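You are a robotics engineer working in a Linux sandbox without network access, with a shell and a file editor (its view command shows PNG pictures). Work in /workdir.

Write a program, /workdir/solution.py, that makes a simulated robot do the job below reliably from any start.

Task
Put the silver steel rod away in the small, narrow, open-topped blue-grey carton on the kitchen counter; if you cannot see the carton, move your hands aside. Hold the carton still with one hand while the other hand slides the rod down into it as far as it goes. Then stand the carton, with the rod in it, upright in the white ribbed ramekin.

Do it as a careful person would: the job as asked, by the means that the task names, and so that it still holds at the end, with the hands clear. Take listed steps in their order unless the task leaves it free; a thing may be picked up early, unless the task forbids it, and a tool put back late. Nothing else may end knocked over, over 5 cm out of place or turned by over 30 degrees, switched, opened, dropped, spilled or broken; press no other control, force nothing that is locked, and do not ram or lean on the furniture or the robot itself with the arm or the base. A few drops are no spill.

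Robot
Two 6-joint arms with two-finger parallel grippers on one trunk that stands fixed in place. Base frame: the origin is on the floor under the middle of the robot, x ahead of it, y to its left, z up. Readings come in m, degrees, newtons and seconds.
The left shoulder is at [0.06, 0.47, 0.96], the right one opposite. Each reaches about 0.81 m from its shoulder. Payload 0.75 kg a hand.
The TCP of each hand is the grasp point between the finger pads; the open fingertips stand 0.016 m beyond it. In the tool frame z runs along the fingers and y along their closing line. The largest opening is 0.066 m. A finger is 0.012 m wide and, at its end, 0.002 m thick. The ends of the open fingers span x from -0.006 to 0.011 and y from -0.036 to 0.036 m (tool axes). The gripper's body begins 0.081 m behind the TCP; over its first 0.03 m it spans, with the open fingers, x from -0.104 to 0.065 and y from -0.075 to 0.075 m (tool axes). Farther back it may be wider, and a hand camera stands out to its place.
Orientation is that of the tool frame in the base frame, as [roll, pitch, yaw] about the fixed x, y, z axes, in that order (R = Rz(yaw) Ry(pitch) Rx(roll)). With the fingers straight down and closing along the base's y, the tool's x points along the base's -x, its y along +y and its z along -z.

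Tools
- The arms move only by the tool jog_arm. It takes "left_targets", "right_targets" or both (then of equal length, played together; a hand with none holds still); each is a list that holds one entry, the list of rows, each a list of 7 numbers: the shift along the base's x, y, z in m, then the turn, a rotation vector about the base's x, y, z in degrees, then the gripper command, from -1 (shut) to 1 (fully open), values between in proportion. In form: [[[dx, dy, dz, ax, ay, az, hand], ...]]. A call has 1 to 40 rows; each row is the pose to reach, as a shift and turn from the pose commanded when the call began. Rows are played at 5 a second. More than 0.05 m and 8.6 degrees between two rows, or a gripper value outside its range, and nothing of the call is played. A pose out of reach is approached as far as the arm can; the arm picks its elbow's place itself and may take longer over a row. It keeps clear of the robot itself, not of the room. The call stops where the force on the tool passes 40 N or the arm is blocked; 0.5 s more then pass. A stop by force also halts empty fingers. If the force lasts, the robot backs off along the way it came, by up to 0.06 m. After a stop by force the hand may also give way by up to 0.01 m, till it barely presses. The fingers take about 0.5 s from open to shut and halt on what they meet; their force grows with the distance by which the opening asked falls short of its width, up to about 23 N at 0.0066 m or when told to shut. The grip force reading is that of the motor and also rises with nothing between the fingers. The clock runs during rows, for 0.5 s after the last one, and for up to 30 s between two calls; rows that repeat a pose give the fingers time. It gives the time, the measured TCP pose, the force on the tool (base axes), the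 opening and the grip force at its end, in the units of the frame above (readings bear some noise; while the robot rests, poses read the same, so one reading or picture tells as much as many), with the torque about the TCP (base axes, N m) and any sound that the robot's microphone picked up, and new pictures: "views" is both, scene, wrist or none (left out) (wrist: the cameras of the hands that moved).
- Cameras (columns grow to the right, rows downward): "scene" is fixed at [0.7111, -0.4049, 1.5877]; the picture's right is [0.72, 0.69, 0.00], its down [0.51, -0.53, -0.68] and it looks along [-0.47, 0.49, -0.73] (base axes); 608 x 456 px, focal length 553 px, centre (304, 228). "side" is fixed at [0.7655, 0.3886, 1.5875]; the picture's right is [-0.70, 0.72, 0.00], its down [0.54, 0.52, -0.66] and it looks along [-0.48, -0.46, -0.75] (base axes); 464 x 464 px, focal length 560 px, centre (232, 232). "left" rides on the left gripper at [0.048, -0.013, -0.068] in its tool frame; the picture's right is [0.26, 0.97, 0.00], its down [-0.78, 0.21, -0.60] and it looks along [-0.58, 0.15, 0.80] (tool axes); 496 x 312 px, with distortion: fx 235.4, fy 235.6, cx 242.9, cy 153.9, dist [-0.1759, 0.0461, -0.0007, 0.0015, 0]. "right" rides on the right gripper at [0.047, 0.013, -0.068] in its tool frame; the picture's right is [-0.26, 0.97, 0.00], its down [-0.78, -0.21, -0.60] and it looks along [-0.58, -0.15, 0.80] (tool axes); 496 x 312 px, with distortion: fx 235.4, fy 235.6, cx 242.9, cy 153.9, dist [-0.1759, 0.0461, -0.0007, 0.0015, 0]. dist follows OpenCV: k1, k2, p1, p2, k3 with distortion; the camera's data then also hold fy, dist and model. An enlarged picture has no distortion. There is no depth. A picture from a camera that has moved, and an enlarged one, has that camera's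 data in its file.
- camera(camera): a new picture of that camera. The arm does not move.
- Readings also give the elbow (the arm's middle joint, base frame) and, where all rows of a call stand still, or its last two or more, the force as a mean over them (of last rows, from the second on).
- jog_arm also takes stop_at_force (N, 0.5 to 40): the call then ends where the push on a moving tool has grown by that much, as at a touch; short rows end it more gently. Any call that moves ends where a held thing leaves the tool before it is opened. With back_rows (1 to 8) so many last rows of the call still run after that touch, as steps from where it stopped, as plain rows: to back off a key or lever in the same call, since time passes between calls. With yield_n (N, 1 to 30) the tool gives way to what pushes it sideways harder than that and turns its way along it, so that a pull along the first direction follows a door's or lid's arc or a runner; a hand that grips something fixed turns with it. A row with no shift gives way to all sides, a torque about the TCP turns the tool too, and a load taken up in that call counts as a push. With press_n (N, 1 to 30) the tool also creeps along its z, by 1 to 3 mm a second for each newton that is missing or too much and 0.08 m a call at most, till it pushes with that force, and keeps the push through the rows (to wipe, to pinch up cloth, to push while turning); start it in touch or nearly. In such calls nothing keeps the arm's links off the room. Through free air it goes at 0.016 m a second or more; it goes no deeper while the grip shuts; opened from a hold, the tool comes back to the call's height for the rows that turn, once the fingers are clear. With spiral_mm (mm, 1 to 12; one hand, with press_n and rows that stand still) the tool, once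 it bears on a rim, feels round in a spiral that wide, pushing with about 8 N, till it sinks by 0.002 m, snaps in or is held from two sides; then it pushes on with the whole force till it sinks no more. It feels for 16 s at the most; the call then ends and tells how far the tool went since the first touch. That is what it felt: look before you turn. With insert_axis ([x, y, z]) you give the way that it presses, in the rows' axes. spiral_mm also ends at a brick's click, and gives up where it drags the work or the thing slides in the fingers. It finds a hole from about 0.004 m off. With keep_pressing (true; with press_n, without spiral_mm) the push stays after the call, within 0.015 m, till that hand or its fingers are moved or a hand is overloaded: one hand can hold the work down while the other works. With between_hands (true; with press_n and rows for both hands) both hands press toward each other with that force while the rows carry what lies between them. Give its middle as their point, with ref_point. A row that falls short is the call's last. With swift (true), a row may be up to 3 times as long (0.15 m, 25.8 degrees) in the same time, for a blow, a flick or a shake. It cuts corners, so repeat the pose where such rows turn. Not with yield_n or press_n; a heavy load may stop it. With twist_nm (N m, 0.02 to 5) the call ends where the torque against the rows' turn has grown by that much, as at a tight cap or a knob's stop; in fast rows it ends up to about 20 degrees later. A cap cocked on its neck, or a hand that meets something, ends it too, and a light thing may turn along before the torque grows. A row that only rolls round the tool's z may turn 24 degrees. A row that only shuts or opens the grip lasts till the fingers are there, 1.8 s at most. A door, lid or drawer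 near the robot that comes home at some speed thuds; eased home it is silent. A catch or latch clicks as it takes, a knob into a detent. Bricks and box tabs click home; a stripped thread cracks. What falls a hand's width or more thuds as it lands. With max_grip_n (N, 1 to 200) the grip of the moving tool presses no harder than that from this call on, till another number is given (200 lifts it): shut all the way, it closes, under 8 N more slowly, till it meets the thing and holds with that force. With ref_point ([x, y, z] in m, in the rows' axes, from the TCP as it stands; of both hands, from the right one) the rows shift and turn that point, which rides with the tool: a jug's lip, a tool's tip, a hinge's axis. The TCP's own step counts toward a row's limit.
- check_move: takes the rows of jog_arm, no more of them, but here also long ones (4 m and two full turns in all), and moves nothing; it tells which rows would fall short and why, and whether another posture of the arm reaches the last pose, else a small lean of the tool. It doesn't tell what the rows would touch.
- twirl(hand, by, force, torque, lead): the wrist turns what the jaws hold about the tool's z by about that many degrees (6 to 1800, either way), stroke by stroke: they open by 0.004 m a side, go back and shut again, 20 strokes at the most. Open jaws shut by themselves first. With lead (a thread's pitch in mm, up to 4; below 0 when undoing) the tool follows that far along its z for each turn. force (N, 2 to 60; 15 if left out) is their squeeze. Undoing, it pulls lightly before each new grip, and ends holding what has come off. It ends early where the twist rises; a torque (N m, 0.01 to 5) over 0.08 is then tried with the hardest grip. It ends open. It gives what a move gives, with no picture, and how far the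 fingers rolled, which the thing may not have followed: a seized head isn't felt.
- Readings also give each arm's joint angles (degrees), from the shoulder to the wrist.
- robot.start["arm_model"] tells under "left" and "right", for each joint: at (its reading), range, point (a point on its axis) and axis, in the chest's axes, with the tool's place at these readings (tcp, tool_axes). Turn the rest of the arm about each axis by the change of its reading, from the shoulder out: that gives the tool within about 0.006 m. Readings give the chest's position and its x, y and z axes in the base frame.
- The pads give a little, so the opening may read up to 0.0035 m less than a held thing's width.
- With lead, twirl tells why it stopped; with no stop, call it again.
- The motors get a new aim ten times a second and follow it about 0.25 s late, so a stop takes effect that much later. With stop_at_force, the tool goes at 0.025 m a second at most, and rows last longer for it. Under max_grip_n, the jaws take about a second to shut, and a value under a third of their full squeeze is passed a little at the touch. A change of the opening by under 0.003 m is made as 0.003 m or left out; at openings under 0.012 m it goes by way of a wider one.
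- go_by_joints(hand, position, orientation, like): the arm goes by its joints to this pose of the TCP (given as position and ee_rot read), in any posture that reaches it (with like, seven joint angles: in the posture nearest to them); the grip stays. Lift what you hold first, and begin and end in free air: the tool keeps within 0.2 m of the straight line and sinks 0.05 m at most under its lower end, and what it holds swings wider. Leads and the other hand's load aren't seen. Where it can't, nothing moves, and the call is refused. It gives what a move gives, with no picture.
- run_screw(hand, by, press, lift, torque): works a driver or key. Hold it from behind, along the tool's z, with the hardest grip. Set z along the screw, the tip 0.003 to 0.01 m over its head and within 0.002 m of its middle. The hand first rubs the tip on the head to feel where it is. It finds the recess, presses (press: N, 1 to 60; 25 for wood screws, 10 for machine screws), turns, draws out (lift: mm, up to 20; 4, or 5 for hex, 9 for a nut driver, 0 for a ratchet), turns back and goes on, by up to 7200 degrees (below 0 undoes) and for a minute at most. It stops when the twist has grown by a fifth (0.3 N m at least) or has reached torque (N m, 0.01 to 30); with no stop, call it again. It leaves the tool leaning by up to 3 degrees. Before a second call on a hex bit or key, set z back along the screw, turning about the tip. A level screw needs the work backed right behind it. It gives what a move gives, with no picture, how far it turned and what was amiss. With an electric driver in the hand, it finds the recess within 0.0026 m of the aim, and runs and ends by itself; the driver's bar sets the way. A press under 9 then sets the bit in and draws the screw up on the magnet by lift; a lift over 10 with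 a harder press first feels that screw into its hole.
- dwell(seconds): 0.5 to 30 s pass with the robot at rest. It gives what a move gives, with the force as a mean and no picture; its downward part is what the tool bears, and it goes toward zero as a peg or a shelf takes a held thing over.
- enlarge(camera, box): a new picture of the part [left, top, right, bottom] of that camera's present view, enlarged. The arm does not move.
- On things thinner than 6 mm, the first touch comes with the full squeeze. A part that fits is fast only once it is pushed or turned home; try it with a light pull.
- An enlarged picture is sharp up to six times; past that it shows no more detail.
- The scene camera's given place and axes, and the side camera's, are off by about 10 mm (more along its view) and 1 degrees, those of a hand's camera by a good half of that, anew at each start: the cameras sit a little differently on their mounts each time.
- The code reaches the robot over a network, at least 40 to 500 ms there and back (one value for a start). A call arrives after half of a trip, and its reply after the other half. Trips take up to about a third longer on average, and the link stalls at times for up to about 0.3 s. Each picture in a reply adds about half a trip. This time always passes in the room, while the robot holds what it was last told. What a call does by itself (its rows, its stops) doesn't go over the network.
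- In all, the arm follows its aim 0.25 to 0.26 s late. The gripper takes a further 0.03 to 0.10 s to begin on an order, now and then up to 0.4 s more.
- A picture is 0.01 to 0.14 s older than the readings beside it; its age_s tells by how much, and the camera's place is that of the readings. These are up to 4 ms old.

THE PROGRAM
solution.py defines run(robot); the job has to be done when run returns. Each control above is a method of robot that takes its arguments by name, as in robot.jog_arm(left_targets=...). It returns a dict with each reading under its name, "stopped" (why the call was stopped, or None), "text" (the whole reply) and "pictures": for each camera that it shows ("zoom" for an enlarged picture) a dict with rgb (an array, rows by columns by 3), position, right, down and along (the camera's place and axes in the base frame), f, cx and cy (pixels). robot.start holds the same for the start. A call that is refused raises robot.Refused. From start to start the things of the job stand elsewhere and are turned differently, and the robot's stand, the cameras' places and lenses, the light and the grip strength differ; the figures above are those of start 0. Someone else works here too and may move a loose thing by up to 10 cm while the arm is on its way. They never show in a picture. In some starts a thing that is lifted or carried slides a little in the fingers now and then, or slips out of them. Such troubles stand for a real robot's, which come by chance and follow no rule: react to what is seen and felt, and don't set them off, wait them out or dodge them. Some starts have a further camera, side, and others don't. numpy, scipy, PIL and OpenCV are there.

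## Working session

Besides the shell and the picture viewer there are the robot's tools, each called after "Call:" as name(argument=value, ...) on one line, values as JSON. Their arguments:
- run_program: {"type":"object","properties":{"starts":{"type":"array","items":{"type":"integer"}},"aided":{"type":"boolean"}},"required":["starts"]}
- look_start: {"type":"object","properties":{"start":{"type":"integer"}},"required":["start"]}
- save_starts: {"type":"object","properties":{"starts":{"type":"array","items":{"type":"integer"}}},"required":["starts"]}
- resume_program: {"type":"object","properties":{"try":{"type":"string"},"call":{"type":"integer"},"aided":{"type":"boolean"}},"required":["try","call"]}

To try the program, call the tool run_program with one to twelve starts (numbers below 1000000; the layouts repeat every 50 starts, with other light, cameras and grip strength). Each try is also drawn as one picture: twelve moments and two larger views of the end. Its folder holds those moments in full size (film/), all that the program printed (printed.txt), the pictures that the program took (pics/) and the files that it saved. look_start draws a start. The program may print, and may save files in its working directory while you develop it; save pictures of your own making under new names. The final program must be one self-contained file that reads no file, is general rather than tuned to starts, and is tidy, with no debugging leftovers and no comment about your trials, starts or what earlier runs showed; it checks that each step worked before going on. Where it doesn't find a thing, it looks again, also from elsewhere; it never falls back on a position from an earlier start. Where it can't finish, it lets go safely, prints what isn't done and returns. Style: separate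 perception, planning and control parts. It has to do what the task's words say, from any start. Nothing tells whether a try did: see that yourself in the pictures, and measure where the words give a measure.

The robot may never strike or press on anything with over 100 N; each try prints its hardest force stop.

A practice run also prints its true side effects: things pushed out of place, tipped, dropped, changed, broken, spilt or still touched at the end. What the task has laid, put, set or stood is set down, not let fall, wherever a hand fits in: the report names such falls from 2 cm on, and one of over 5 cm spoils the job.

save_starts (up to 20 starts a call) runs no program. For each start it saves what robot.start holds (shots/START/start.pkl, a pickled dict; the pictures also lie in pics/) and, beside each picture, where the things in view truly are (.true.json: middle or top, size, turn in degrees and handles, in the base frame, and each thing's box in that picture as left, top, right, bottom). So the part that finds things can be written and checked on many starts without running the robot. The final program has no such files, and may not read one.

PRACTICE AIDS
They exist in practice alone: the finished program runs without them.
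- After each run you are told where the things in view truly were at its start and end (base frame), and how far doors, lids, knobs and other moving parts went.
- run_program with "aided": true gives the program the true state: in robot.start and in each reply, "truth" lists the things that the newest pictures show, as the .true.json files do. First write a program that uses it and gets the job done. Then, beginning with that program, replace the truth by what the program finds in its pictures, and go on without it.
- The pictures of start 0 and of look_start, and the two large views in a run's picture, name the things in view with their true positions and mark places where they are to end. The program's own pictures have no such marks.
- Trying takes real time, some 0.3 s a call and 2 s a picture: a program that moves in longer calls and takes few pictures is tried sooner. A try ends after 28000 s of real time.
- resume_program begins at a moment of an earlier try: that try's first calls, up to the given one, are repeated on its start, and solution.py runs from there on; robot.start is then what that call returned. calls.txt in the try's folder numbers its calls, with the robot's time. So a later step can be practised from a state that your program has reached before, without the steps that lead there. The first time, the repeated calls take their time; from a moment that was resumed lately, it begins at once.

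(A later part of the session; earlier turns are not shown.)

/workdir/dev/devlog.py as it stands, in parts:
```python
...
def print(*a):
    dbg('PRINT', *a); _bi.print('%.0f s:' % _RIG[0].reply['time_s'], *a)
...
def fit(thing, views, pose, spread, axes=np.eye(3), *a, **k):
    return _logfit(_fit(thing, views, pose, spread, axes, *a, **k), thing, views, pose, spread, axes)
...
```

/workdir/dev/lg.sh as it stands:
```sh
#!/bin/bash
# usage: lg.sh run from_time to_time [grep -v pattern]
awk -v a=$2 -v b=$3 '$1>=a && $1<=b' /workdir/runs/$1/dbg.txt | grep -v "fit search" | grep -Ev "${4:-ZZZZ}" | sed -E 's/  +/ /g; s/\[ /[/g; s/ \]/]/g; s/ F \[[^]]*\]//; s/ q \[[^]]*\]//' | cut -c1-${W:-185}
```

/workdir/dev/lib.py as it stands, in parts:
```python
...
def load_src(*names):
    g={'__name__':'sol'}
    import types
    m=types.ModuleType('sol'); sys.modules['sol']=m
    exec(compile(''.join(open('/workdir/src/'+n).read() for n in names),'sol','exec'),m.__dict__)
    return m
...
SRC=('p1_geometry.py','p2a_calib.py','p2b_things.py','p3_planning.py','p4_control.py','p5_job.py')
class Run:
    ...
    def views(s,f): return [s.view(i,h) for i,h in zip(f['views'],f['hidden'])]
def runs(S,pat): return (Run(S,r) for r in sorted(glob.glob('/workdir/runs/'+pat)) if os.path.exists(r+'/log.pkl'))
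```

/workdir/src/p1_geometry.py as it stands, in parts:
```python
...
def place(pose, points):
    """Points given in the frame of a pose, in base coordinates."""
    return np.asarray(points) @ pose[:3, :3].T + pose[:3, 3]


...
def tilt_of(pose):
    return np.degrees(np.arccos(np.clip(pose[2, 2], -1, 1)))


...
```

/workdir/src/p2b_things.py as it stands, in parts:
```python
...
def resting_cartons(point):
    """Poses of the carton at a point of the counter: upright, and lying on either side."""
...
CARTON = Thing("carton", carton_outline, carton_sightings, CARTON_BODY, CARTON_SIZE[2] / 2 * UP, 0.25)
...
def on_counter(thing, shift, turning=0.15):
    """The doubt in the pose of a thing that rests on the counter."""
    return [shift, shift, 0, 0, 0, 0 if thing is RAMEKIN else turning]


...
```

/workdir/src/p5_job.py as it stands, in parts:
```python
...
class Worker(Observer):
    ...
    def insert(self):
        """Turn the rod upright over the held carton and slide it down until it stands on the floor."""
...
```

View /workdir/view/a.png

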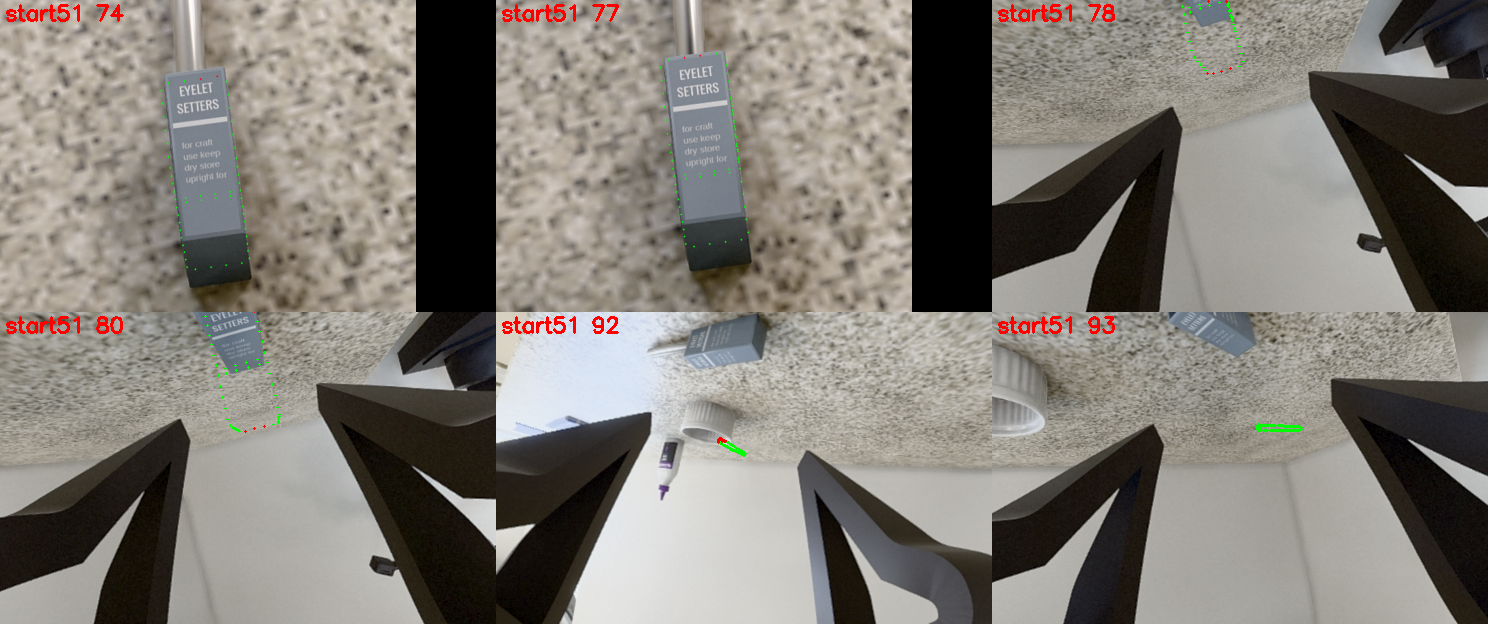

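```bash
cd /workdir && cat runs/019_start35/printed.txt; grep -E "PRINT|^ *[0-9.]+ >" runs/019_start35/dbg.txt | awk '$1>380' | grep -v "let_go\|withdraw" | head -60; W=210 dev/lg.sh 019_start35 500 760 "at \[" | head -70
```

```text
226 s: Trouble: the rod is not where it was seen before.
355 s: Trouble: the left arm was stopped: stopped in row 6 (left hand): the held thing left the tool; the commanded pose is now the measured one.
514 s: Trouble: the right arm was stopped: stopped in row 9 (right hand): the held thing left the tool; the commanded pose is now the measured one.
590 s: Trouble: there is no way to carry the rod.
821 s: Trouble: the rod is not to be seen.
962 s: Trouble: the rod is not to be seen.
1103 s: Trouble: the rod is not to be seen.
1244 s: Trouble: the rod is not to be seen.
1383 s: Trouble: the rod is not to be seen.
1383 s: Not done: the result could not be confirmed
 382.9 > find #201  ramekin carton rod
 382.9 > pack #207  right carton p25 w22 c0.0 left rod p-0 w11 c0.0
 382.9 > take #207  right carton p25 w22 c0.0
 405.2 > close #218 right 
 409.1 > take #222  left rod p-0 w11 c0.0
 426.3 > close #232 left 
 427.8 > insert #235 
 457.9 > line_up #250  
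 468.3 > feel_down #255 left 
 508.7 > carry #275  right  ramekin
 513.9 PRINT Trouble: the right arm was stopped: stopped in row 9 (right hand): the held thing left the tool; the commanded pose is now the measured one.
 527.3 > find #283  ramekin carton rod
 527.3 > glance #294  
 559.8 > move #308  right rod p-38 w11 c6.1 
 559.8 > take #308  right rod p-38 w11 c6.1
 588.9 > close #318 right 
 590.4 > carry #321  right 
 590.4 PRINT Trouble: there is no way to carry the rod.
 590.4 > put_back #321  right
 604.5 > find #326  ramekin carton rod
 604.5 > deliver #339  right carton p45 w22 c0.5
 604.5 > take #339  right carton p45 w22 c0.5
 639.1 > close #352 right 
 641.4 > carry #355  right  ramekin
 659.7 > feel_down #370 right 
 689.7 > find #383  ramekin carton rod
 689.7 > glance #393  
 719.7 > tour #406 
 820.7 PRINT Trouble: the rod is not to be seen.
 820.7 > find #442  ramekin carton rod
 820.7 > glance #452  
 860.3 > tour #465 
 962.0 PRINT Trouble: the rod is not to be seen.
 962.0 > find #501  ramekin carton rod
 962.0 > glance #511  
1002.0 > tour #524 
1103.0 PRINT Trouble: the rod is not to be seen.
1103.0 > find #560  ramekin carton rod
1103.0 > glance #570  
1142.1 > tour #583 
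1243.9 PRINT Trouble: the rod is not to be seen.
1243.9 > find #619  ramekin carton rod
1243.9 > glance #629  
1282.5 > tour #642 
1383.2 PRINT Trouble: the rod is not to be seen.
1383.2 PRINT Not done: the result could not be confirmed
 508.7 fit rod_in_carton rod [121, 122] q 0.49 seen 0.81 m 0.35 mid [0.4507 0.0072 0.954] z [0.099 0.126 -0.987] yaw 78 d [3.3 -0.7 -1.] [0.2 2.1 0.]
 508.7 > carry #275 right ramekin
 508.7 fit shift_of ramekin [123, 124] q 0.47 seen 1.00 m 0.36 mid [0.3667 -0.2727 0.913] z [0. 0. 1.] yaw 0 d [0.1 -0. 0.] [0. 0. 0.]
 513.9 STOPPED time_s: 513.9 | left_position: [0.2684, 0.4552, 1.1555] | left_ee_rot: [179.2, -0.6, 175.9] | left_ft_force: [-3.5, -0.1, -5.0] | left_ft_torque: [-0.03, -0.34, -0.02] | left_gripper_width: 0.038
 513.9 SOUND heard: thud
 513.9 PRINT Trouble: the right arm was stopped: stopped in row 9 (right hand): the held thing left the tool; the commanded pose is now the measured one.
 513.9 > withdraw #278 
 513.9 > let_go #278 left
 513.9 > let_go #278 right
 527.3 > find #283 ramekin carton rod
 527.3 fit examine ramekin [126] q 0.47 seen 1.00 m 0.36 mid [0.3666 -0.2727 0.913] z [0. 0. 1.] yaw 0 d [-0.1 0. 0.] [0. 0. 0.]
 527.3 fit examine carton [128] q 0.58 seen 1.00 m 0.45 mid [0.4698 0.0106 0.925] z [0. 0. 1.] yaw -98 d [14.9 -6.2 0.] [0. 0. 3.8]
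 527.3 fit rod_in_carton rod [130] q 0.11 seen 1.00 m 0.09 mid [0.4744 0.0175 0.9537] z [-0.108 -0.119 -0.987] yaw 82 d [-1.2 1.9 0.1] [-1.7 -1.6 0.]
 527.3 fit examine rod [131] q 0.16 seen 0.73 m 0.11 mid [0.4545 0.0208 0.8955] z [0.704 0.71 0.] yaw 45 d [3.8 12.9 0.] [-0. 0. -8.8]
 527.3 fit examine rod [132] q 0.19 seen 1.00 m 0.15 mid [0.7605 -0.394 0.8955] z [-0.337 -0.942 0.] yaw -110 d [1. 6.8 0.] [0. 0. 2.9]
 527.3 fit examine rod [133] q 0.21 seen 0.60 m 0.14 mid [0.6883 -0.4359 0.8955] z [0.441 0.897 0.] yaw 64 d [11.2 -2.5 0.] [-0. -0. 12.5]
 527.3 fit examine rod [134] q 0.16 seen 1.00 m 0.12 mid [0.7035 -0.388 0.8955] z [-0.089 -0.996 0.] yaw -95 d [-2.1 -0.4 0.] [-0. -0. 3.1]
 527.3 fit examine rod [135] q 0.10 seen 1.00 m 0.08 mid [0.4239 0.497 0.8955] z [-0.03 1. -0.] yaw -88 d [0.4 -9.4 0.] [-0. 0. 3.3]
 527.3 > glance #294 
 559.8 fit rod_in_carton rod [137, 136, 138] q 0.14 seen 3.00 m 0.13 mid [0.4743 0.0154 0.9526] z [-0.077 -0.124 -0.989] yaw 82 d [0.9 2.1 -1.] [0.1 -1.6 0.]
 559.8 fit examine rod [137, 136, 139] q 0.38 seen 1.43 m 0.32 mid [0.4714 -0.0062 0.8955] z [0.205 0.979 0.] yaw 78 d [20.7 -14.1 0.] [0. 0. 24.2]
 559.8 fit examine rod [136, 137, 140] q 0.14 seen 1.48 m 0.12 mid [0.476 0.0556 0.8955] z [-0.33 -0.944 0.] yaw -109 d [6.4 -1.9 0.] [-0. 0. 6.]
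 559.8 fit examine rod [136, 141] q 0.20 seen 1.40 m 0.16 mid [0.6938 -0.4755 0.8955] z [0.025 1. -0.] yaw -91 d [2.1 -16.2 0.] [-0. 0. 2.5]
 559.8 fit examine rod [137, 136, 142] q 0.40 seen 1.46 m 0.33 mid [0.4726 -0.0063 0.8955] z [0.229 0.973 -0.] yaw -103 d [-8.2 -0.8 0.] [-0. -0. 2.5]
 559.8 fit examine rod [136, 137, 143] q 0.16 seen 2.13 m 0.14 mid [0.4987 0.1037 0.8955] z [0.57 0.822 0.] yaw 55 d [0.2 -4. 0.] [-0. -0. -2.6]
 559.8 rss 335 front 0.3 clutter [[0.63, -0.48], [0.69, -0.48], [0.69, -0.45], [0.72, -0.48]]
 559.8 > move #308 right rod p-38 w11 c6.1 
 559.8 > take #308 right rod p-38 w11 c6.1
 578.3 fit shift_of rod [144, 145] q 0.54 seen 0.76 m 0.39 mid [0.4717 -0.0063 0.8955] z [0.203 0.979 0.] yaw 78 d [0.3 -0.1 0.] [-0. -0. 0.1]
 578.3 fit shift_of rod [144, 145] q 0.33 seen 0.87 m 0.25 mid [0.475 -0.0033 0.8955] z [-0.285 -0.958 -0.] yaw 73 d [3.3 3. 0.] [0. -0. -4.9]
 583.4 fit shift_of rod [146, 147] q 0.43 seen 0.69 m 0.30 mid [0.4741 0.0016 0.8955] z [0.182 0.983 0.] yaw 80 d [2.3 7.9 0.] [0. -0. 1.2]
 583.4 fit shift_of rod [146, 147] q 0.41 seen 0.80 m 0.30 mid [0.4765 0.0019 0.8955] z [-0.169 -0.986 -0.] yaw 80 d [2.5 0.3 0.] [0. 0. 0.8]
 588.9 > close #318 right 
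 590.4 < close None 0.0096
 590.4 fit take rod [148, 149] q 0.17 seen 1.01 m 0.13 mid [0.4843 -0.0061 0.8955] z [0.632 0.775 -0.001] yaw 155 d [-1.1 -2.1 0.] [-0. 0. -0.1]
 590.4 > carry #321 right 
 590.4 PRINT Trouble: there is no way to carry the rod.
 590.4 > withdraw #321 
 590.4 > let_go #321 left
 590.4 > put_back #321 right
 590.4 > let_go #321 right
 604.5 > find #326 ramekin carton rod
 604.5 fit examine ramekin [151] q 0.47 seen 1.00 m 0.36 mid [0.3666 -0.2727 0.913] z [0. 0. 1.] yaw 0 d [-0. -0. 0.] [0. 0. 0.]
 604.5 fit examine carton [153] q 0.08 seen 0.94 m 0.06 mid [0.4922 0.0006 0.925] z [0. 0. 1.] yaw -102 d [22.4 -10. 0.] [0. 0. -3.2]
 604.5 fit examine carton [154] q 0.64 seen 0.94 m 0.48 mid [0.5128 0.0187 0.906] z [-0.724 -0.69 0.] yaw -136 d [-0.7 -0.8 0.] [-0. 0. 1.2]
 604.5 fit examine carton [155] q 0.13 seen 1.00 m 0.10 mid [0.7301 -0.4124 0.925] z [0. 0. 1.] yaw 138 d [1. 1.1 0.] [0. 0. -3.5]
 604.5 fit examine carton [156] q 0.15 seen 0.49 m 0.10 mid [0.3748 -0.2629 0.906] z [-0.226 0.974 0.] yaw 103 d [4.3 -2.1 0.] [-0. 0. 3.3]
 604.5 fit examine rod [158] q 0.51 seen 0.63 m 0.34 mid [0.4811 -0.0118 0.8955] z [0.656 0.754 0.] yaw 49 d [-4.2 -7.8 0.] [-0. 0. -1.9]
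 604.5 fit examine rod [159] q 0.18 seen 1.00 m 0.14 mid [0.7564 -0.3976 0.8955] z [0.313 0.95 -0.] yaw -108 d [-3.1 3.3 0.] [0. 0. 4.3]
 604.5 fit examine rod [160] q 0.21 seen 0.60 m 0.14 mid [0.6897 -0.4354 0.8955] z [0.424 0.906 0.] yaw 65 d [6.2 -4.3 0.] [0. -0. 5.]
 604.5 fit examine rod [161] q 0.17 seen 1.00 m 0.13 mid [0.7057 -0.3897 0.8955] z [-0.109 -0.994 0.] yaw -96 d [0. -2. 0.] [-0. -0. 2.1]
 604.5 fit examine rod [162] q 0.29 seen 0.83 m 0.22 mid [0.4569 -0.0394 0.8955] z [0.612 0.791 -0.] yaw -128 d [9.8 13.3 0.] [0. 0. 1.9]
 604.5 rss 335 front 0.3 clutter [[0.63, -0.48], [0.69, -0.48], [0.69, -0.45], [0.72, -0.48]]
 604.5 > deliver #339 right carton p45 w22 c0.5
 604.5 > take #339 right carton p45 w22 c0.5
 623.6 fit shift_of carton [163, 164] q 0.58 seen 1.47 m 0.48 mid [0.5127 0.0193 0.906] z [-0.732 -0.682 0.] yaw -137 d [-0. 0.6 0.] [0. 0. -0.7]
 628.6 fit shift_of carton [165, 166] q 0.62 seen 1.42 m 0.52 mid [0.5128 0.0196 0.906] z [-0.732 -0.681 0.] yaw -137 d [0.1 0.4 0.] [0. -0. -0.]
 639.1 > close #352 right 
 641.4 < close None 0.0208
 641.4 fit take carton [167, 168] q 0.45 seen 1.13 m 0.35 mid [0.5121 0.02 0.906] z [-0.725 -0.688 -0.] yaw 133 d [-0.1 -0.4 0.] [0. 0. 0.3]
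 641.4 > carry #355 right ramekin
 641.4 fit shift_of ramekin [169, 170] q 0.48 seen 1.00 m 0.37 mid [0.3666 -0.2727 0.913] z [0. 0. 1.] yaw 0 d [0. -0. 0.] [0. 0. 0.]
 645.7 fit slip_in carton [171, 172] q 0.49 seen 1.09 m 0.39 mid [0.5127 0.0207 0.963] z [-0.73 -0.683 0.018] yaw -136 d [-0.1 0.2 -0.] [0. 0.5 0.]
 645.7 fit shift_of ramekin [173, 174] q 0.48 seen 1.00 m 0.37 mid [0.3666 -0.2727 0.913] z [0. 0. 1.] yaw 0 d [-0. 0. 0.] [0. 0. 0.]
 659.7 fit slip_in carton [175, 176] q 0.61 seen 0.83 m 0.45 mid [0.3664 -0.2736 0.9848] z [-0. 0.014 1.] yaw 60 d [-1.7 0.7 1.5] [0.1 -0.9 0.]
 659.7 fit shift_of ramekin [177, 178] q 0.40 seen 0.73 m 0.29 mid [0.3666 -0.2731 0.913] z [0. 0. 1.] yaw 0 d [0. -0.3 0.] [0. 0. 0.]
 659.7 > feel_down #370 right 
 676.9 < feel_down -0.002150950554864247 0.0208
 676.9 > let_go #378 right
 689.7 > withdraw #383 
```

View /workdir/runs/019_start35/film.png

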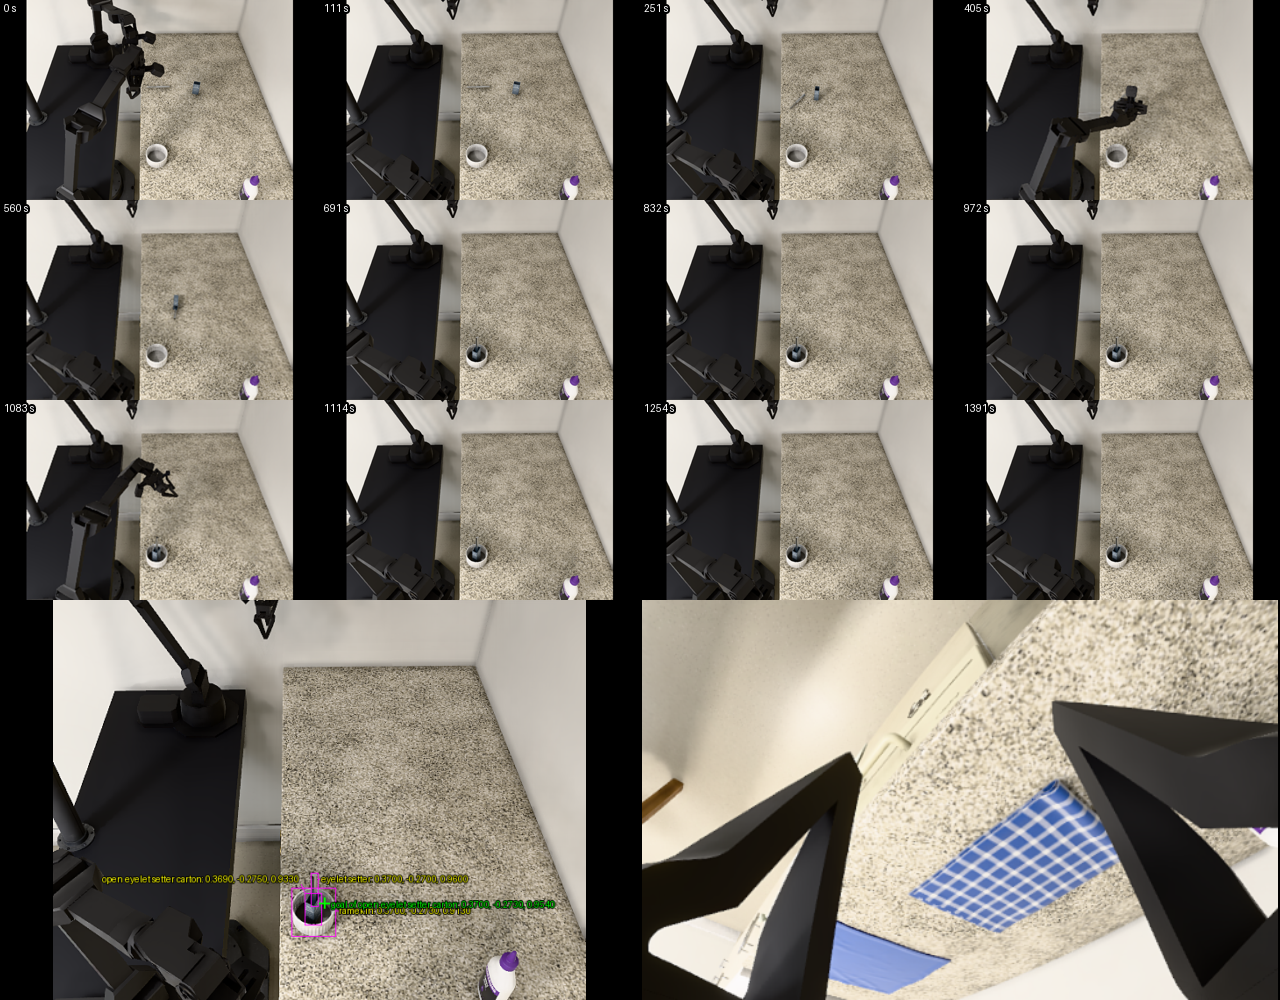

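```bash
cd /workdir && cat > dev/t51.py <<'EOF'
import sys; sys.path.insert(0,'dev')
from lib import *
S=load_src(*SRC)
from multiprocessing import Pool
def job(a):
    name,k=a; R=Run(S,name); f=R.fits[k]; V=R.views(f)
    m=f['quality']*f['seen']/(f['seen']+.3)
    mid=S.place(f['pose'],S.CARTON.middle); p=np.array([*mid[:2],S.COUNTER_Z])
    t=time.process_time()
    F=[S.fit(S.CARTON,V,g,S.on_counter(S.CARTON,0.016,0.4)) for g in S.resting_cartons(p)]
    up=max((x for x in F if S.tilt_of(x.pose)<30),key=lambda x:x.merit); ly=max((x for x in F if S.tilt_of(x.pose)>30),key=lambda x:x.merit)
    return '%s call %d tilt %.0f m %.2f | up %.2f lying %.2f  (%.1fs) z %.3f'%(name,f['call'],S.tilt_of(f['pose']),m,up.merit,ly.merit,time.process_time()-t,mid[2])
J=[]
for R in runs(S,'01[7-9]_*'):
    for k,f in enumerate(R.fits):
        m=f['quality']*f['seen']/(f['seen']+.3)
        if f['thing']=='carton' and f['who']==['examine'] and m>.25: J.append((R.name,k))
with Pool(os.cpu_count()) as P:
    for l in P.imap(job,J): print(l)
EOF
nproc; OMP_NUM_THREADS=1 timeout 570 python dev/t51.py
```

```text
2
017_start22 call 38 tilt 0 m 0.46 | up 0.46 lying 0.23  (2.0s) z 0.925
017_start22 call 82 tilt 0 m 0.47 | up 0.47 lying 0.20  (2.0s) z 0.925
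017_start22 call 180 tilt 0 m 0.41 | up 0.42 lying 0.26  (1.4s) z 0.933
017_start26 call 38 tilt 0 m 0.44 | up 0.44 lying 0.17  (1.9s) z 0.925
017_start26 call 138 tilt 0 m 0.45 | up 0.45 lying 0.26  (1.1s) z 0.933
017_start27 call 39 tilt 0 m 0.45 | up 0.45 lying 0.25  (1.8s) z 0.925
017_start27 call 40 tilt 0 m 0.45 | up 0.45 lying 0.26  (1.8s) z 0.925
017_start27 call 78 tilt 0 m 0.49 | up 0.49 lying 0.42  (1.8s) z 0.925
017_start27 call 173 tilt 0 m 0.42 | up 0.43 lying 0.29  (1.2s) z 0.933
017_start28 call 38 tilt 0 m 0.48 | up 0.48 lying 0.19  (1.9s) z 0.925
017_start28 call 81 tilt 0 m 0.46 | up 0.46 lying 0.17  (1.9s) z 0.925
017_start28 call 180 tilt 0 m 0.45 | up 0.47 lying 0.22  (1.4s) z 0.933
017_start29 call 39 tilt 0 m 0.53 | up 0.53 lying 0.31  (1.8s) z 0.925
017_start29 call 40 tilt 0 m 0.53 | up 0.53 lying 0.31  (1.8s) z 0.925
017_start29 call 85 tilt 0 m 0.50 | up 0.50 lying 0.32  (1.7s) z 0.925
017_start29 call 119 tilt 0 m 0.50 | up 0.50 lying 0.29  (1.7s) z 0.925
017_start29 call 219 tilt 0 m 0.33 | up 0.34 lying 0.20  (1.1s) z 0.933
017_start30 call 38 tilt 0 m 0.45 | up 0.45 lying 0.29  (1.9s) z 0.925
017_start30 call 39 tilt 0 m 0.45 | up 0.45 lying 0.28  (1.9s) z 0.925
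017_start30 call 82 tilt 0 m 0.40 | up 0.40 lying 0.25  (1.9s) z 0.925
017_start30 call 122 tilt 0 m 0.44 | up 0.44 lying 0.41  (1.9s) z 0.925
017_start30 call 173 tilt 0 m 0.43 | up 0.43 lying 0.40  (1.7s) z 0.925
017_start30 call 272 tilt 0 m 0.40 | up 0.44 lying 0.33  (1.1s) z 0.933
017_start31 call 38 tilt 0 m 0.48 | up 0.48 lying 0.25  (1.9s) z 0.925
017_start31 call 86 tilt 0 m 0.48 | up 0.48 lying 0.26  (2.0s) z 0.925
017_start31 call 164 tilt 0 m 0.47 | up 0.47 lying 0.24  (1.7s) z 0.925
017_start31 call 193 tilt 90 m 0.42 | up 0.19 lying 0.42  (1.8s) z 0.906
017_start31 call 194 tilt 90 m 0.42 | up 0.19 lying 0.42  (1.8s) z 0.906
017_start31 call 241 tilt 0 m 0.49 | up 0.49 lying 0.30  (1.3s) z 0.933
017_start32 call 38 tilt 0 m 0.38 | up 0.38 lying 0.22  (1.8s) z 0.925
017_start32 call 39 tilt 0 m 0.38 | up 0.38 lying 0.22  (1.8s) z 0.925
017_start32 call 83 tilt 0 m 0.37 | up 0.37 lying 0.22  (1.9s) z 0.925
017_start32 call 120 tilt 0 m 0.38 | up 0.38 lying 0.25  (1.9s) z 0.925
017_start32 call 221 tilt 0 m 0.33 | up 0.34 lying 0.19  (1.1s) z 0.933
018_start24 call 38 tilt 0 m 0.42 | up 0.42 lying 0.19  (1.9s) z 0.925
018_start24 call 142 tilt 0 m 0.38 | up 0.41 lying 0.24  (1.0s) z 0.933
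018_start33 call 38 tilt 0 m 0.45 | up 0.45 lying 0.21  (1.9s) z 0.925
018_start33 call 80 tilt 0 m 0.44 | up 0.44 lying 0.24  (1.9s) z 0.925
018_start33 call 115 tilt 0 m 0.45 | up 0.45 lying 0.26  (1.9s) z 0.925
018_start33 call 215 tilt 0 m 0.54 | up 0.54 lying 0.31  (1.1s) z 0.933
018_start34 call 38 tilt 0 m 0.42 | up 0.42 lying 0.22  (2.0s) z 0.925
018_start34 call 39 tilt 0 m 0.42 | up 0.42 lying 0.22  (1.9s) z 0.925
018_start34 call 83 tilt 0 m 0.44 | up 0.44 lying 0.26  (1.9s) z 0.925
018_start34 call 184 tilt 0 m 0.34 | up 0.38 lying 0.24  (1.2s) z 0.933
018_start35 call 38 tilt 0 m 0.49 | up 0.49 lying 0.40  (1.8s) z 0.925
018_start35 call 79 tilt 0 m 0.52 | up 0.52 lying 0.48  (1.8s) z 0.925
018_start35 call 158 tilt 90 m 0.45 | up 0.17 lying 0.45  (1.7s) z 0.906
018_start35 call 160 tilt 90 m 0.44 | up 0.16 lying 0.44  (1.7s) z 0.906
018_start35 call 200 tilt 0 m 0.52 | up 0.52 lying 0.46  (1.7s) z 0.925
018_start35 call 225 tilt 0 m 0.28 | up 0.28 lying 0.44  (1.7s) z 0.925
018_start35 call 226 tilt 90 m 0.44 | up 0.27 lying 0.45  (1.7s) z 0.906
018_start35 call 273 tilt 0 m 0.44 | up 0.46 lying 0.23  (1.3s) z 0.933
018_start35 call 319 tilt 0 m 0.44 | up 0.45 lying 0.22  (1.3s) z 0.933
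018_start35 call 365 tilt 0 m 0.44 | up 0.45 lying 0.23  (1.3s) z 0.933
018_start35 call 411 tilt 0 m 0.44 | up 0.45 lying 0.22  (1.3s) z 0.933
018_start36 call 38 tilt 0 m 0.44 | up 0.44 lying 0.19  (1.9s) z 0.925
018_start36 call 139 tilt 0 m 0.40 | up 0.43 lying 0.19  (1.4s) z 0.933
018_start37 call 38 tilt 0 m 0.47 | up 0.47 lying 0.20  (1.9s) z 0.925
018_start37 call 80 tilt 0 m 0.50 | up 0.50 lying 0.17  (2.0s) z 0.925
018_start37 call 178 tilt 0 m 0.41 | up 0.44 lying 0.18  (1.5s) z 0.933
018_start38 call 38 tilt 0 m 0.36 | up 0.36 lying 0.17  (2.0s) z 0.925
018_start38 call 139 tilt 0 m 0.42 | up 0.44 lying 0.18  (1.2s) z 0.933
018_start39 call 38 tilt 0 m 0.43 | up 0.43 lying 0.24  (1.9s) z 0.925
018_start39 call 77 tilt 0 m 0.43 | up 0.43 lying 0.25  (2.0s) z 0.925
018_start39 call 113 tilt 0 m 0.43 | up 0.43 lying 0.27  (1.9s) z 0.925
018_start39 call 162 tilt 0 m 0.43 | up 0.43 lying 0.26  (2.0s) z 0.925
018_start39 call 267 tilt 0 m 0.40 | up 0.42 lying 0.36  (1.3s) z 0.933
019_start35 call 39 tilt 0 m 0.49 | up 0.49 lying 0.41  (1.9s) z 0.925
019_start35 call 83 tilt 0 m 0.52 | up 0.52 lying 0.49  (1.8s) z 0.925
019_start35 call 121 tilt 0 m 0.52 | up 0.52 lying 0.48  (1.7s) z 0.925
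019_start35 call 161 tilt 0 m 0.52 | up 0.52 lying 0.43  (1.8s) z 0.925
019_start35 call 205 tilt 0 m 0.49 | up 0.49 lying 0.36  (1.8s) z 0.925
019_start35 call 287 tilt 0 m 0.45 | up 0.45 lying 0.53  (1.6s) z 0.925
019_start35 call 331 tilt 90 m 0.48 | up 0.18 lying 0.49  (1.7s) z 0.906
019_start35 call 387 tilt 0 m 0.46 | up 0.47 lying 0.25  (1.3s) z 0.933
019_start35 call 446 tilt 0 m 0.46 | up 0.47 lying 0.24  (1.2s) z 0.933
019_start35 call 505 tilt 0 m 0.46 | up 0.47 lying 0.25  (1.3s) z 0.933
019_start35 call 564 tilt 0 m 0.46 | up 0.47 lying 0.22  (1.2s) z 0.933
019_start35 call 623 tilt 0 m 0.46 | up 0.47 lying 0.22  (1.2s) z 0.933
019_start50 call 39 tilt 0 m 0.51 | up 0.51 lying 0.33  (1.8s) z 0.925
019_start50 call 80 tilt 0 m 0.51 | up 0.51 lying 0.33  (1.9s) z 0.925
019_start50 call 181 tilt 0 m 0.39 | up 0.41 lying 0.17  (1.5s) z 0.933
019_start51 call 39 tilt 0 m 0.45 | up 0.45 lying 0.33  (2.0s) z 0.925
019_start51 call 40 tilt 0 m 0.46 | up 0.46 lying 0.34  (1.9s) z 0.925
019_start51 call 83 tilt 0 m 0.47 | up 0.47 lying 0.37  (1.8s) z 0.925
019_start51 call 164 tilt 0 m 0.34 | up 0.37 lying 0.47  (1.6s) z 0.925
019_start51 call 190 tilt 0 m 0.35 | up 0.38 lying 0.49  (1.7s) z 0.925
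019_start51 call 248 tilt 0 m 0.37 | up 0.38 lying 0.51  (1.7s) z 0.925
019_start51 call 274 tilt 0 m 0.38 | up 0.38 lying 0.49  (1.8s) z 0.925
019_start51 call 296 tilt 0 m 0.36 | up 0.37 lying 0.48  (1.7s) z 0.925
019_start51 call 356 tilt 0 m 0.36 | up 0.38 lying 0.52  (1.8s) z 0.925
019_start51 call 379 tilt 0 m 0.35 | up 0.38 lying 0.49  (1.8s) z 0.925
019_start51 call 439 tilt 0 m 0.38 | up 0.38 lying 0.48  (1.9s) z 0.925
019_start51 call 465 tilt 0 m 0.37 | up 0.37 lying 0.49  (1.8s) z 0.925
019_start51 call 491 tilt 0 m 0.36 | up 0.38 lying 0.52  (1.9s) z 0.925
019_start52 call 39 tilt 0 m 0.48 | up 0.48 lying 0.27  (2.0s) z 0.925
019_start52 call 82 tilt 0 m 0.47 | up 0.47 lying 0.22  (1.9s) z 0.925
019_start52 call 121 tilt 0 m 0.47 | up 0.47 lying 0.22  (1.9s) z 0.925
019_start52 call 226 tilt 0 m 0.45 | up 0.48 lying 0.21  (1.2s) z 0.933
019_start53 call 40 tilt 0 m 0.45 | up 0.45 lying 0.25  (1.6s) z 0.925
019_start53 call 84 tilt 0 m 0.47 | up 0.47 lying 0.33  (1.8s) z 0.925
019_start53 call 126 tilt 0 m 0.47 | up 0.47 lying 0.33  (1.9s) z 0.925
019_start53 call 164 tilt 0 m 0.46 | up 0.46 lying 0.32  (1.9s) z 0.925
019_start53 call 267 tilt 0 m 0.36 | up 0.44 lying 0.23  (1.2s) z 0.933
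019_start54 call 39 tilt 0 m 0.46 | up 0.46 lying 0.19  (1.8s) z 0.925
019_start54 call 82 tilt 0 m 0.42 | up 0.42 lying 0.18  (1.8s) z 0.925
019_start54 call 128 tilt 0 m 0.42 | up 0.42 lying 0.16  (2.0s) z 0.925
019_start54 call 179 tilt 0 m 0.42 | up 0.42 lying 0.16  (1.9s) z 0.925
019_start54 call 232 tilt 0 m 0.44 | up 0.44 lying 0.17  (1.9s) z 0.925
019_start54 call 261 tilt 0 m 0.44 | up 0.44 lying 0.17  (1.9s) z 0.925
019_start54 call 284 tilt 0 m 0.43 | up 0.43 lying 0.17  (1.8s) z 0.925
019_start54 call 325 tilt 0 m 0.44 | up 0.44 lying 0.17  (1.8s) z 0.925
019_start54 call 430 tilt 0 m 0.45 | up 0.45 lying 0.27  (1.4s) z 0.933
019_start55 call 39 tilt 0 m 0.51 | up 0.51 lying 0.24  (1.9s) z 0.925
019_start55 call 82 tilt 0 m 0.49 | up 0.49 lying 0.17  (1.9s) z 0.925
019_start55 call 131 tilt 0 m 0.49 | up 0.49 lying 0.25  (1.9s) z 0.925
019_start55 call 215 tilt 0 m 0.48 | up 0.47 lying 0.25  (1.7s) z 0.925
019_start55 call 260 tilt 0 m 0.42 | up 0.44 lying 0.20  (1.4s) z 0.933
019_start56 call 39 tilt 0 m 0.38 | up 0.38 lying 0.20  (2.0s) z 0.925
019_start56 call 83 tilt 0 m 0.36 | up 0.36 lying 0.16  (2.0s) z 0.925
019_start56 call 182 tilt 0 m 0.37 | up 0.39 lying 0.23  (1.1s) z 0.933
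```

```bash
cd /workdir && for r in runs/01[2-9]_*; do [ -f $r/dbg.txt ] && awk -v r=$(basename $r) '/ > /{ph=$0; sub(/^ *[0-9.]+ > /,"",ph); if (ph ~ /^(take|carry|insert|line_up|feel_down|put_back)/) {last=ph; t0=$1}} /PRINT.*(held thing|slipped)/{msg=$0; sub(/.*PRINT Trouble: /,"",msg); printf "%s t=%s (+%.0f) %s | %s | prev %s\n", r, $1, $1-t0, substr(last,1,30), substr(msg,1,45), pos} / at \[/{pos=$0; sub(/.* at /,"",pos); sub(/ miss.*/,"",pos)}' $r/dbg.txt; done
```

```text
013_start4 t=271.2 (+4) insert #111  | the left arm was stopped: stopped in row 7 (l | prev [0.4255 0.2467 0.9383]
014_start11 t=200.6 (+4) insert #69  | the left arm was stopped: stopped in row 7 (l | prev [0.3816 0.2462 0.9381]
015_start14 t=314.2 (+11) carry #141  right  ramekin | the right arm was stopped: stopped in row 10  | prev [ 0.4871 -0.0606  1.012 ]
015_start14 t=381.4 (+6) carry #174  left  | the left arm was stopped: stopped in row 6 (l | prev [ 0.4595 -0.003   0.9452]
015_start14 t=459.3 (+8) carry #208  left  | the left arm was stopped: stopped in row 13 ( | prev [0.4661 0.0045 0.9405]
015_start14 t=517.2 (+4) carry #238  right  ramekin | the right arm was stopped: stopped in row 6 ( | prev [ 0.4645 -0.0076  0.97  ]
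015_start15 t=1467.4 (+6) carry #642  right  ramekin | the right arm was stopped: stopped in row 6 ( | prev [0.4214 0.0105 1.    ]
016_start14 t=252.5 (+12) insert #111  | the left arm was stopped: stopped in row 8 (l | prev [0.3443 0.2167 1.0762]
016_start20 t=161.5 (+2) insert #74  | the left arm was stopped: stopped in row 5 (l | prev [0.4208 0.1992 0.9392]
017_start30 t=314.7 (+8) insert #158  | the left arm was stopped: stopped in row 6 (l | prev [0.4222 0.1344 0.9745]
017_start31 t=178.7 (+9) insert #71  | the left arm was stopped: stopped in row 7 (l | prev [0.3725 0.189  0.9737]
017_start31 t=330.2 (+5) carry #153  right  ramekin | the right arm was stopped: stopped in row 6 ( | prev [0.3213 0.0105 1.0003]
017_start31 t=385.3 (+5) carry #181  right  ramekin | the right arm was stopped: stopped in row 8 ( | prev [0.3175 0.0169 1.0053]
018_start35 t=313.9 (+6) carry #146  right  ramekin | the right arm was stopped: stopped in row 8 ( | prev [0.4825 0.0696 1.001 ]
018_start35 t=467.3 (+5) carry #214  right  ramekin | the right arm was stopped: stopped in row 9 ( | prev [0.4515 0.0413 1.0026]
018_start39 t=290.9 (+2) insert #147  | the left arm was stopped: stopped in row 6 (l | prev [0.4528 0.1259 0.9381]
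019_start35 t=354.9 (+3) insert #190  | the left arm was stopped: stopped in row 6 (l | prev [0.4033 0.0728 0.9349]
019_start35 t=513.9 (+5) carry #275  right  ramekin | the right arm was stopped: stopped in row 9 ( | prev [0.4533 0.0111 1.0043]
019_start51 t=306.8 (+5) carry #152  right  ramekin | the right arm was stopped: stopped in row 6 ( | prev [0.4797 0.0058 1.0014]
019_start54 t=261.5 (+4) insert #112  | the left arm was stopped: stopped in row 7 (l | prev [0.4252 0.2472 0.9381]
019_start54 t=360.4 (+4) insert #163  | the left arm was stopped: stopped in row 7 (l | prev [0.4311 0.2471 0.9358]
019_start54 t=471.9 (+17) insert #213  | the left arm was stopped: stopped in row 7 (l | prev [0.4195 0.1268 0.9747]
019_start54 t=544.0 (+4) carry #253  left  | the left arm was stopped: stopped in row 6 (l | prev [0.4044 0.0344 0.9607]
019_start54 t=593.6 (+4) carry #276  left  | the left arm was stopped: stopped in row 8 (l | prev [0.4104 0.031  0.9781]
019_start55 t=244.6 (+10) insert #112  | the left arm was stopped: stopped in row 13 ( | prev [0.4127 0.203  0.9387]
019_start55 t=400.0 (+5) carry #202  right  ramekin | the right arm was stopped: stopped in row 7 ( | prev [0.4415 0.0435 1.0035]
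```

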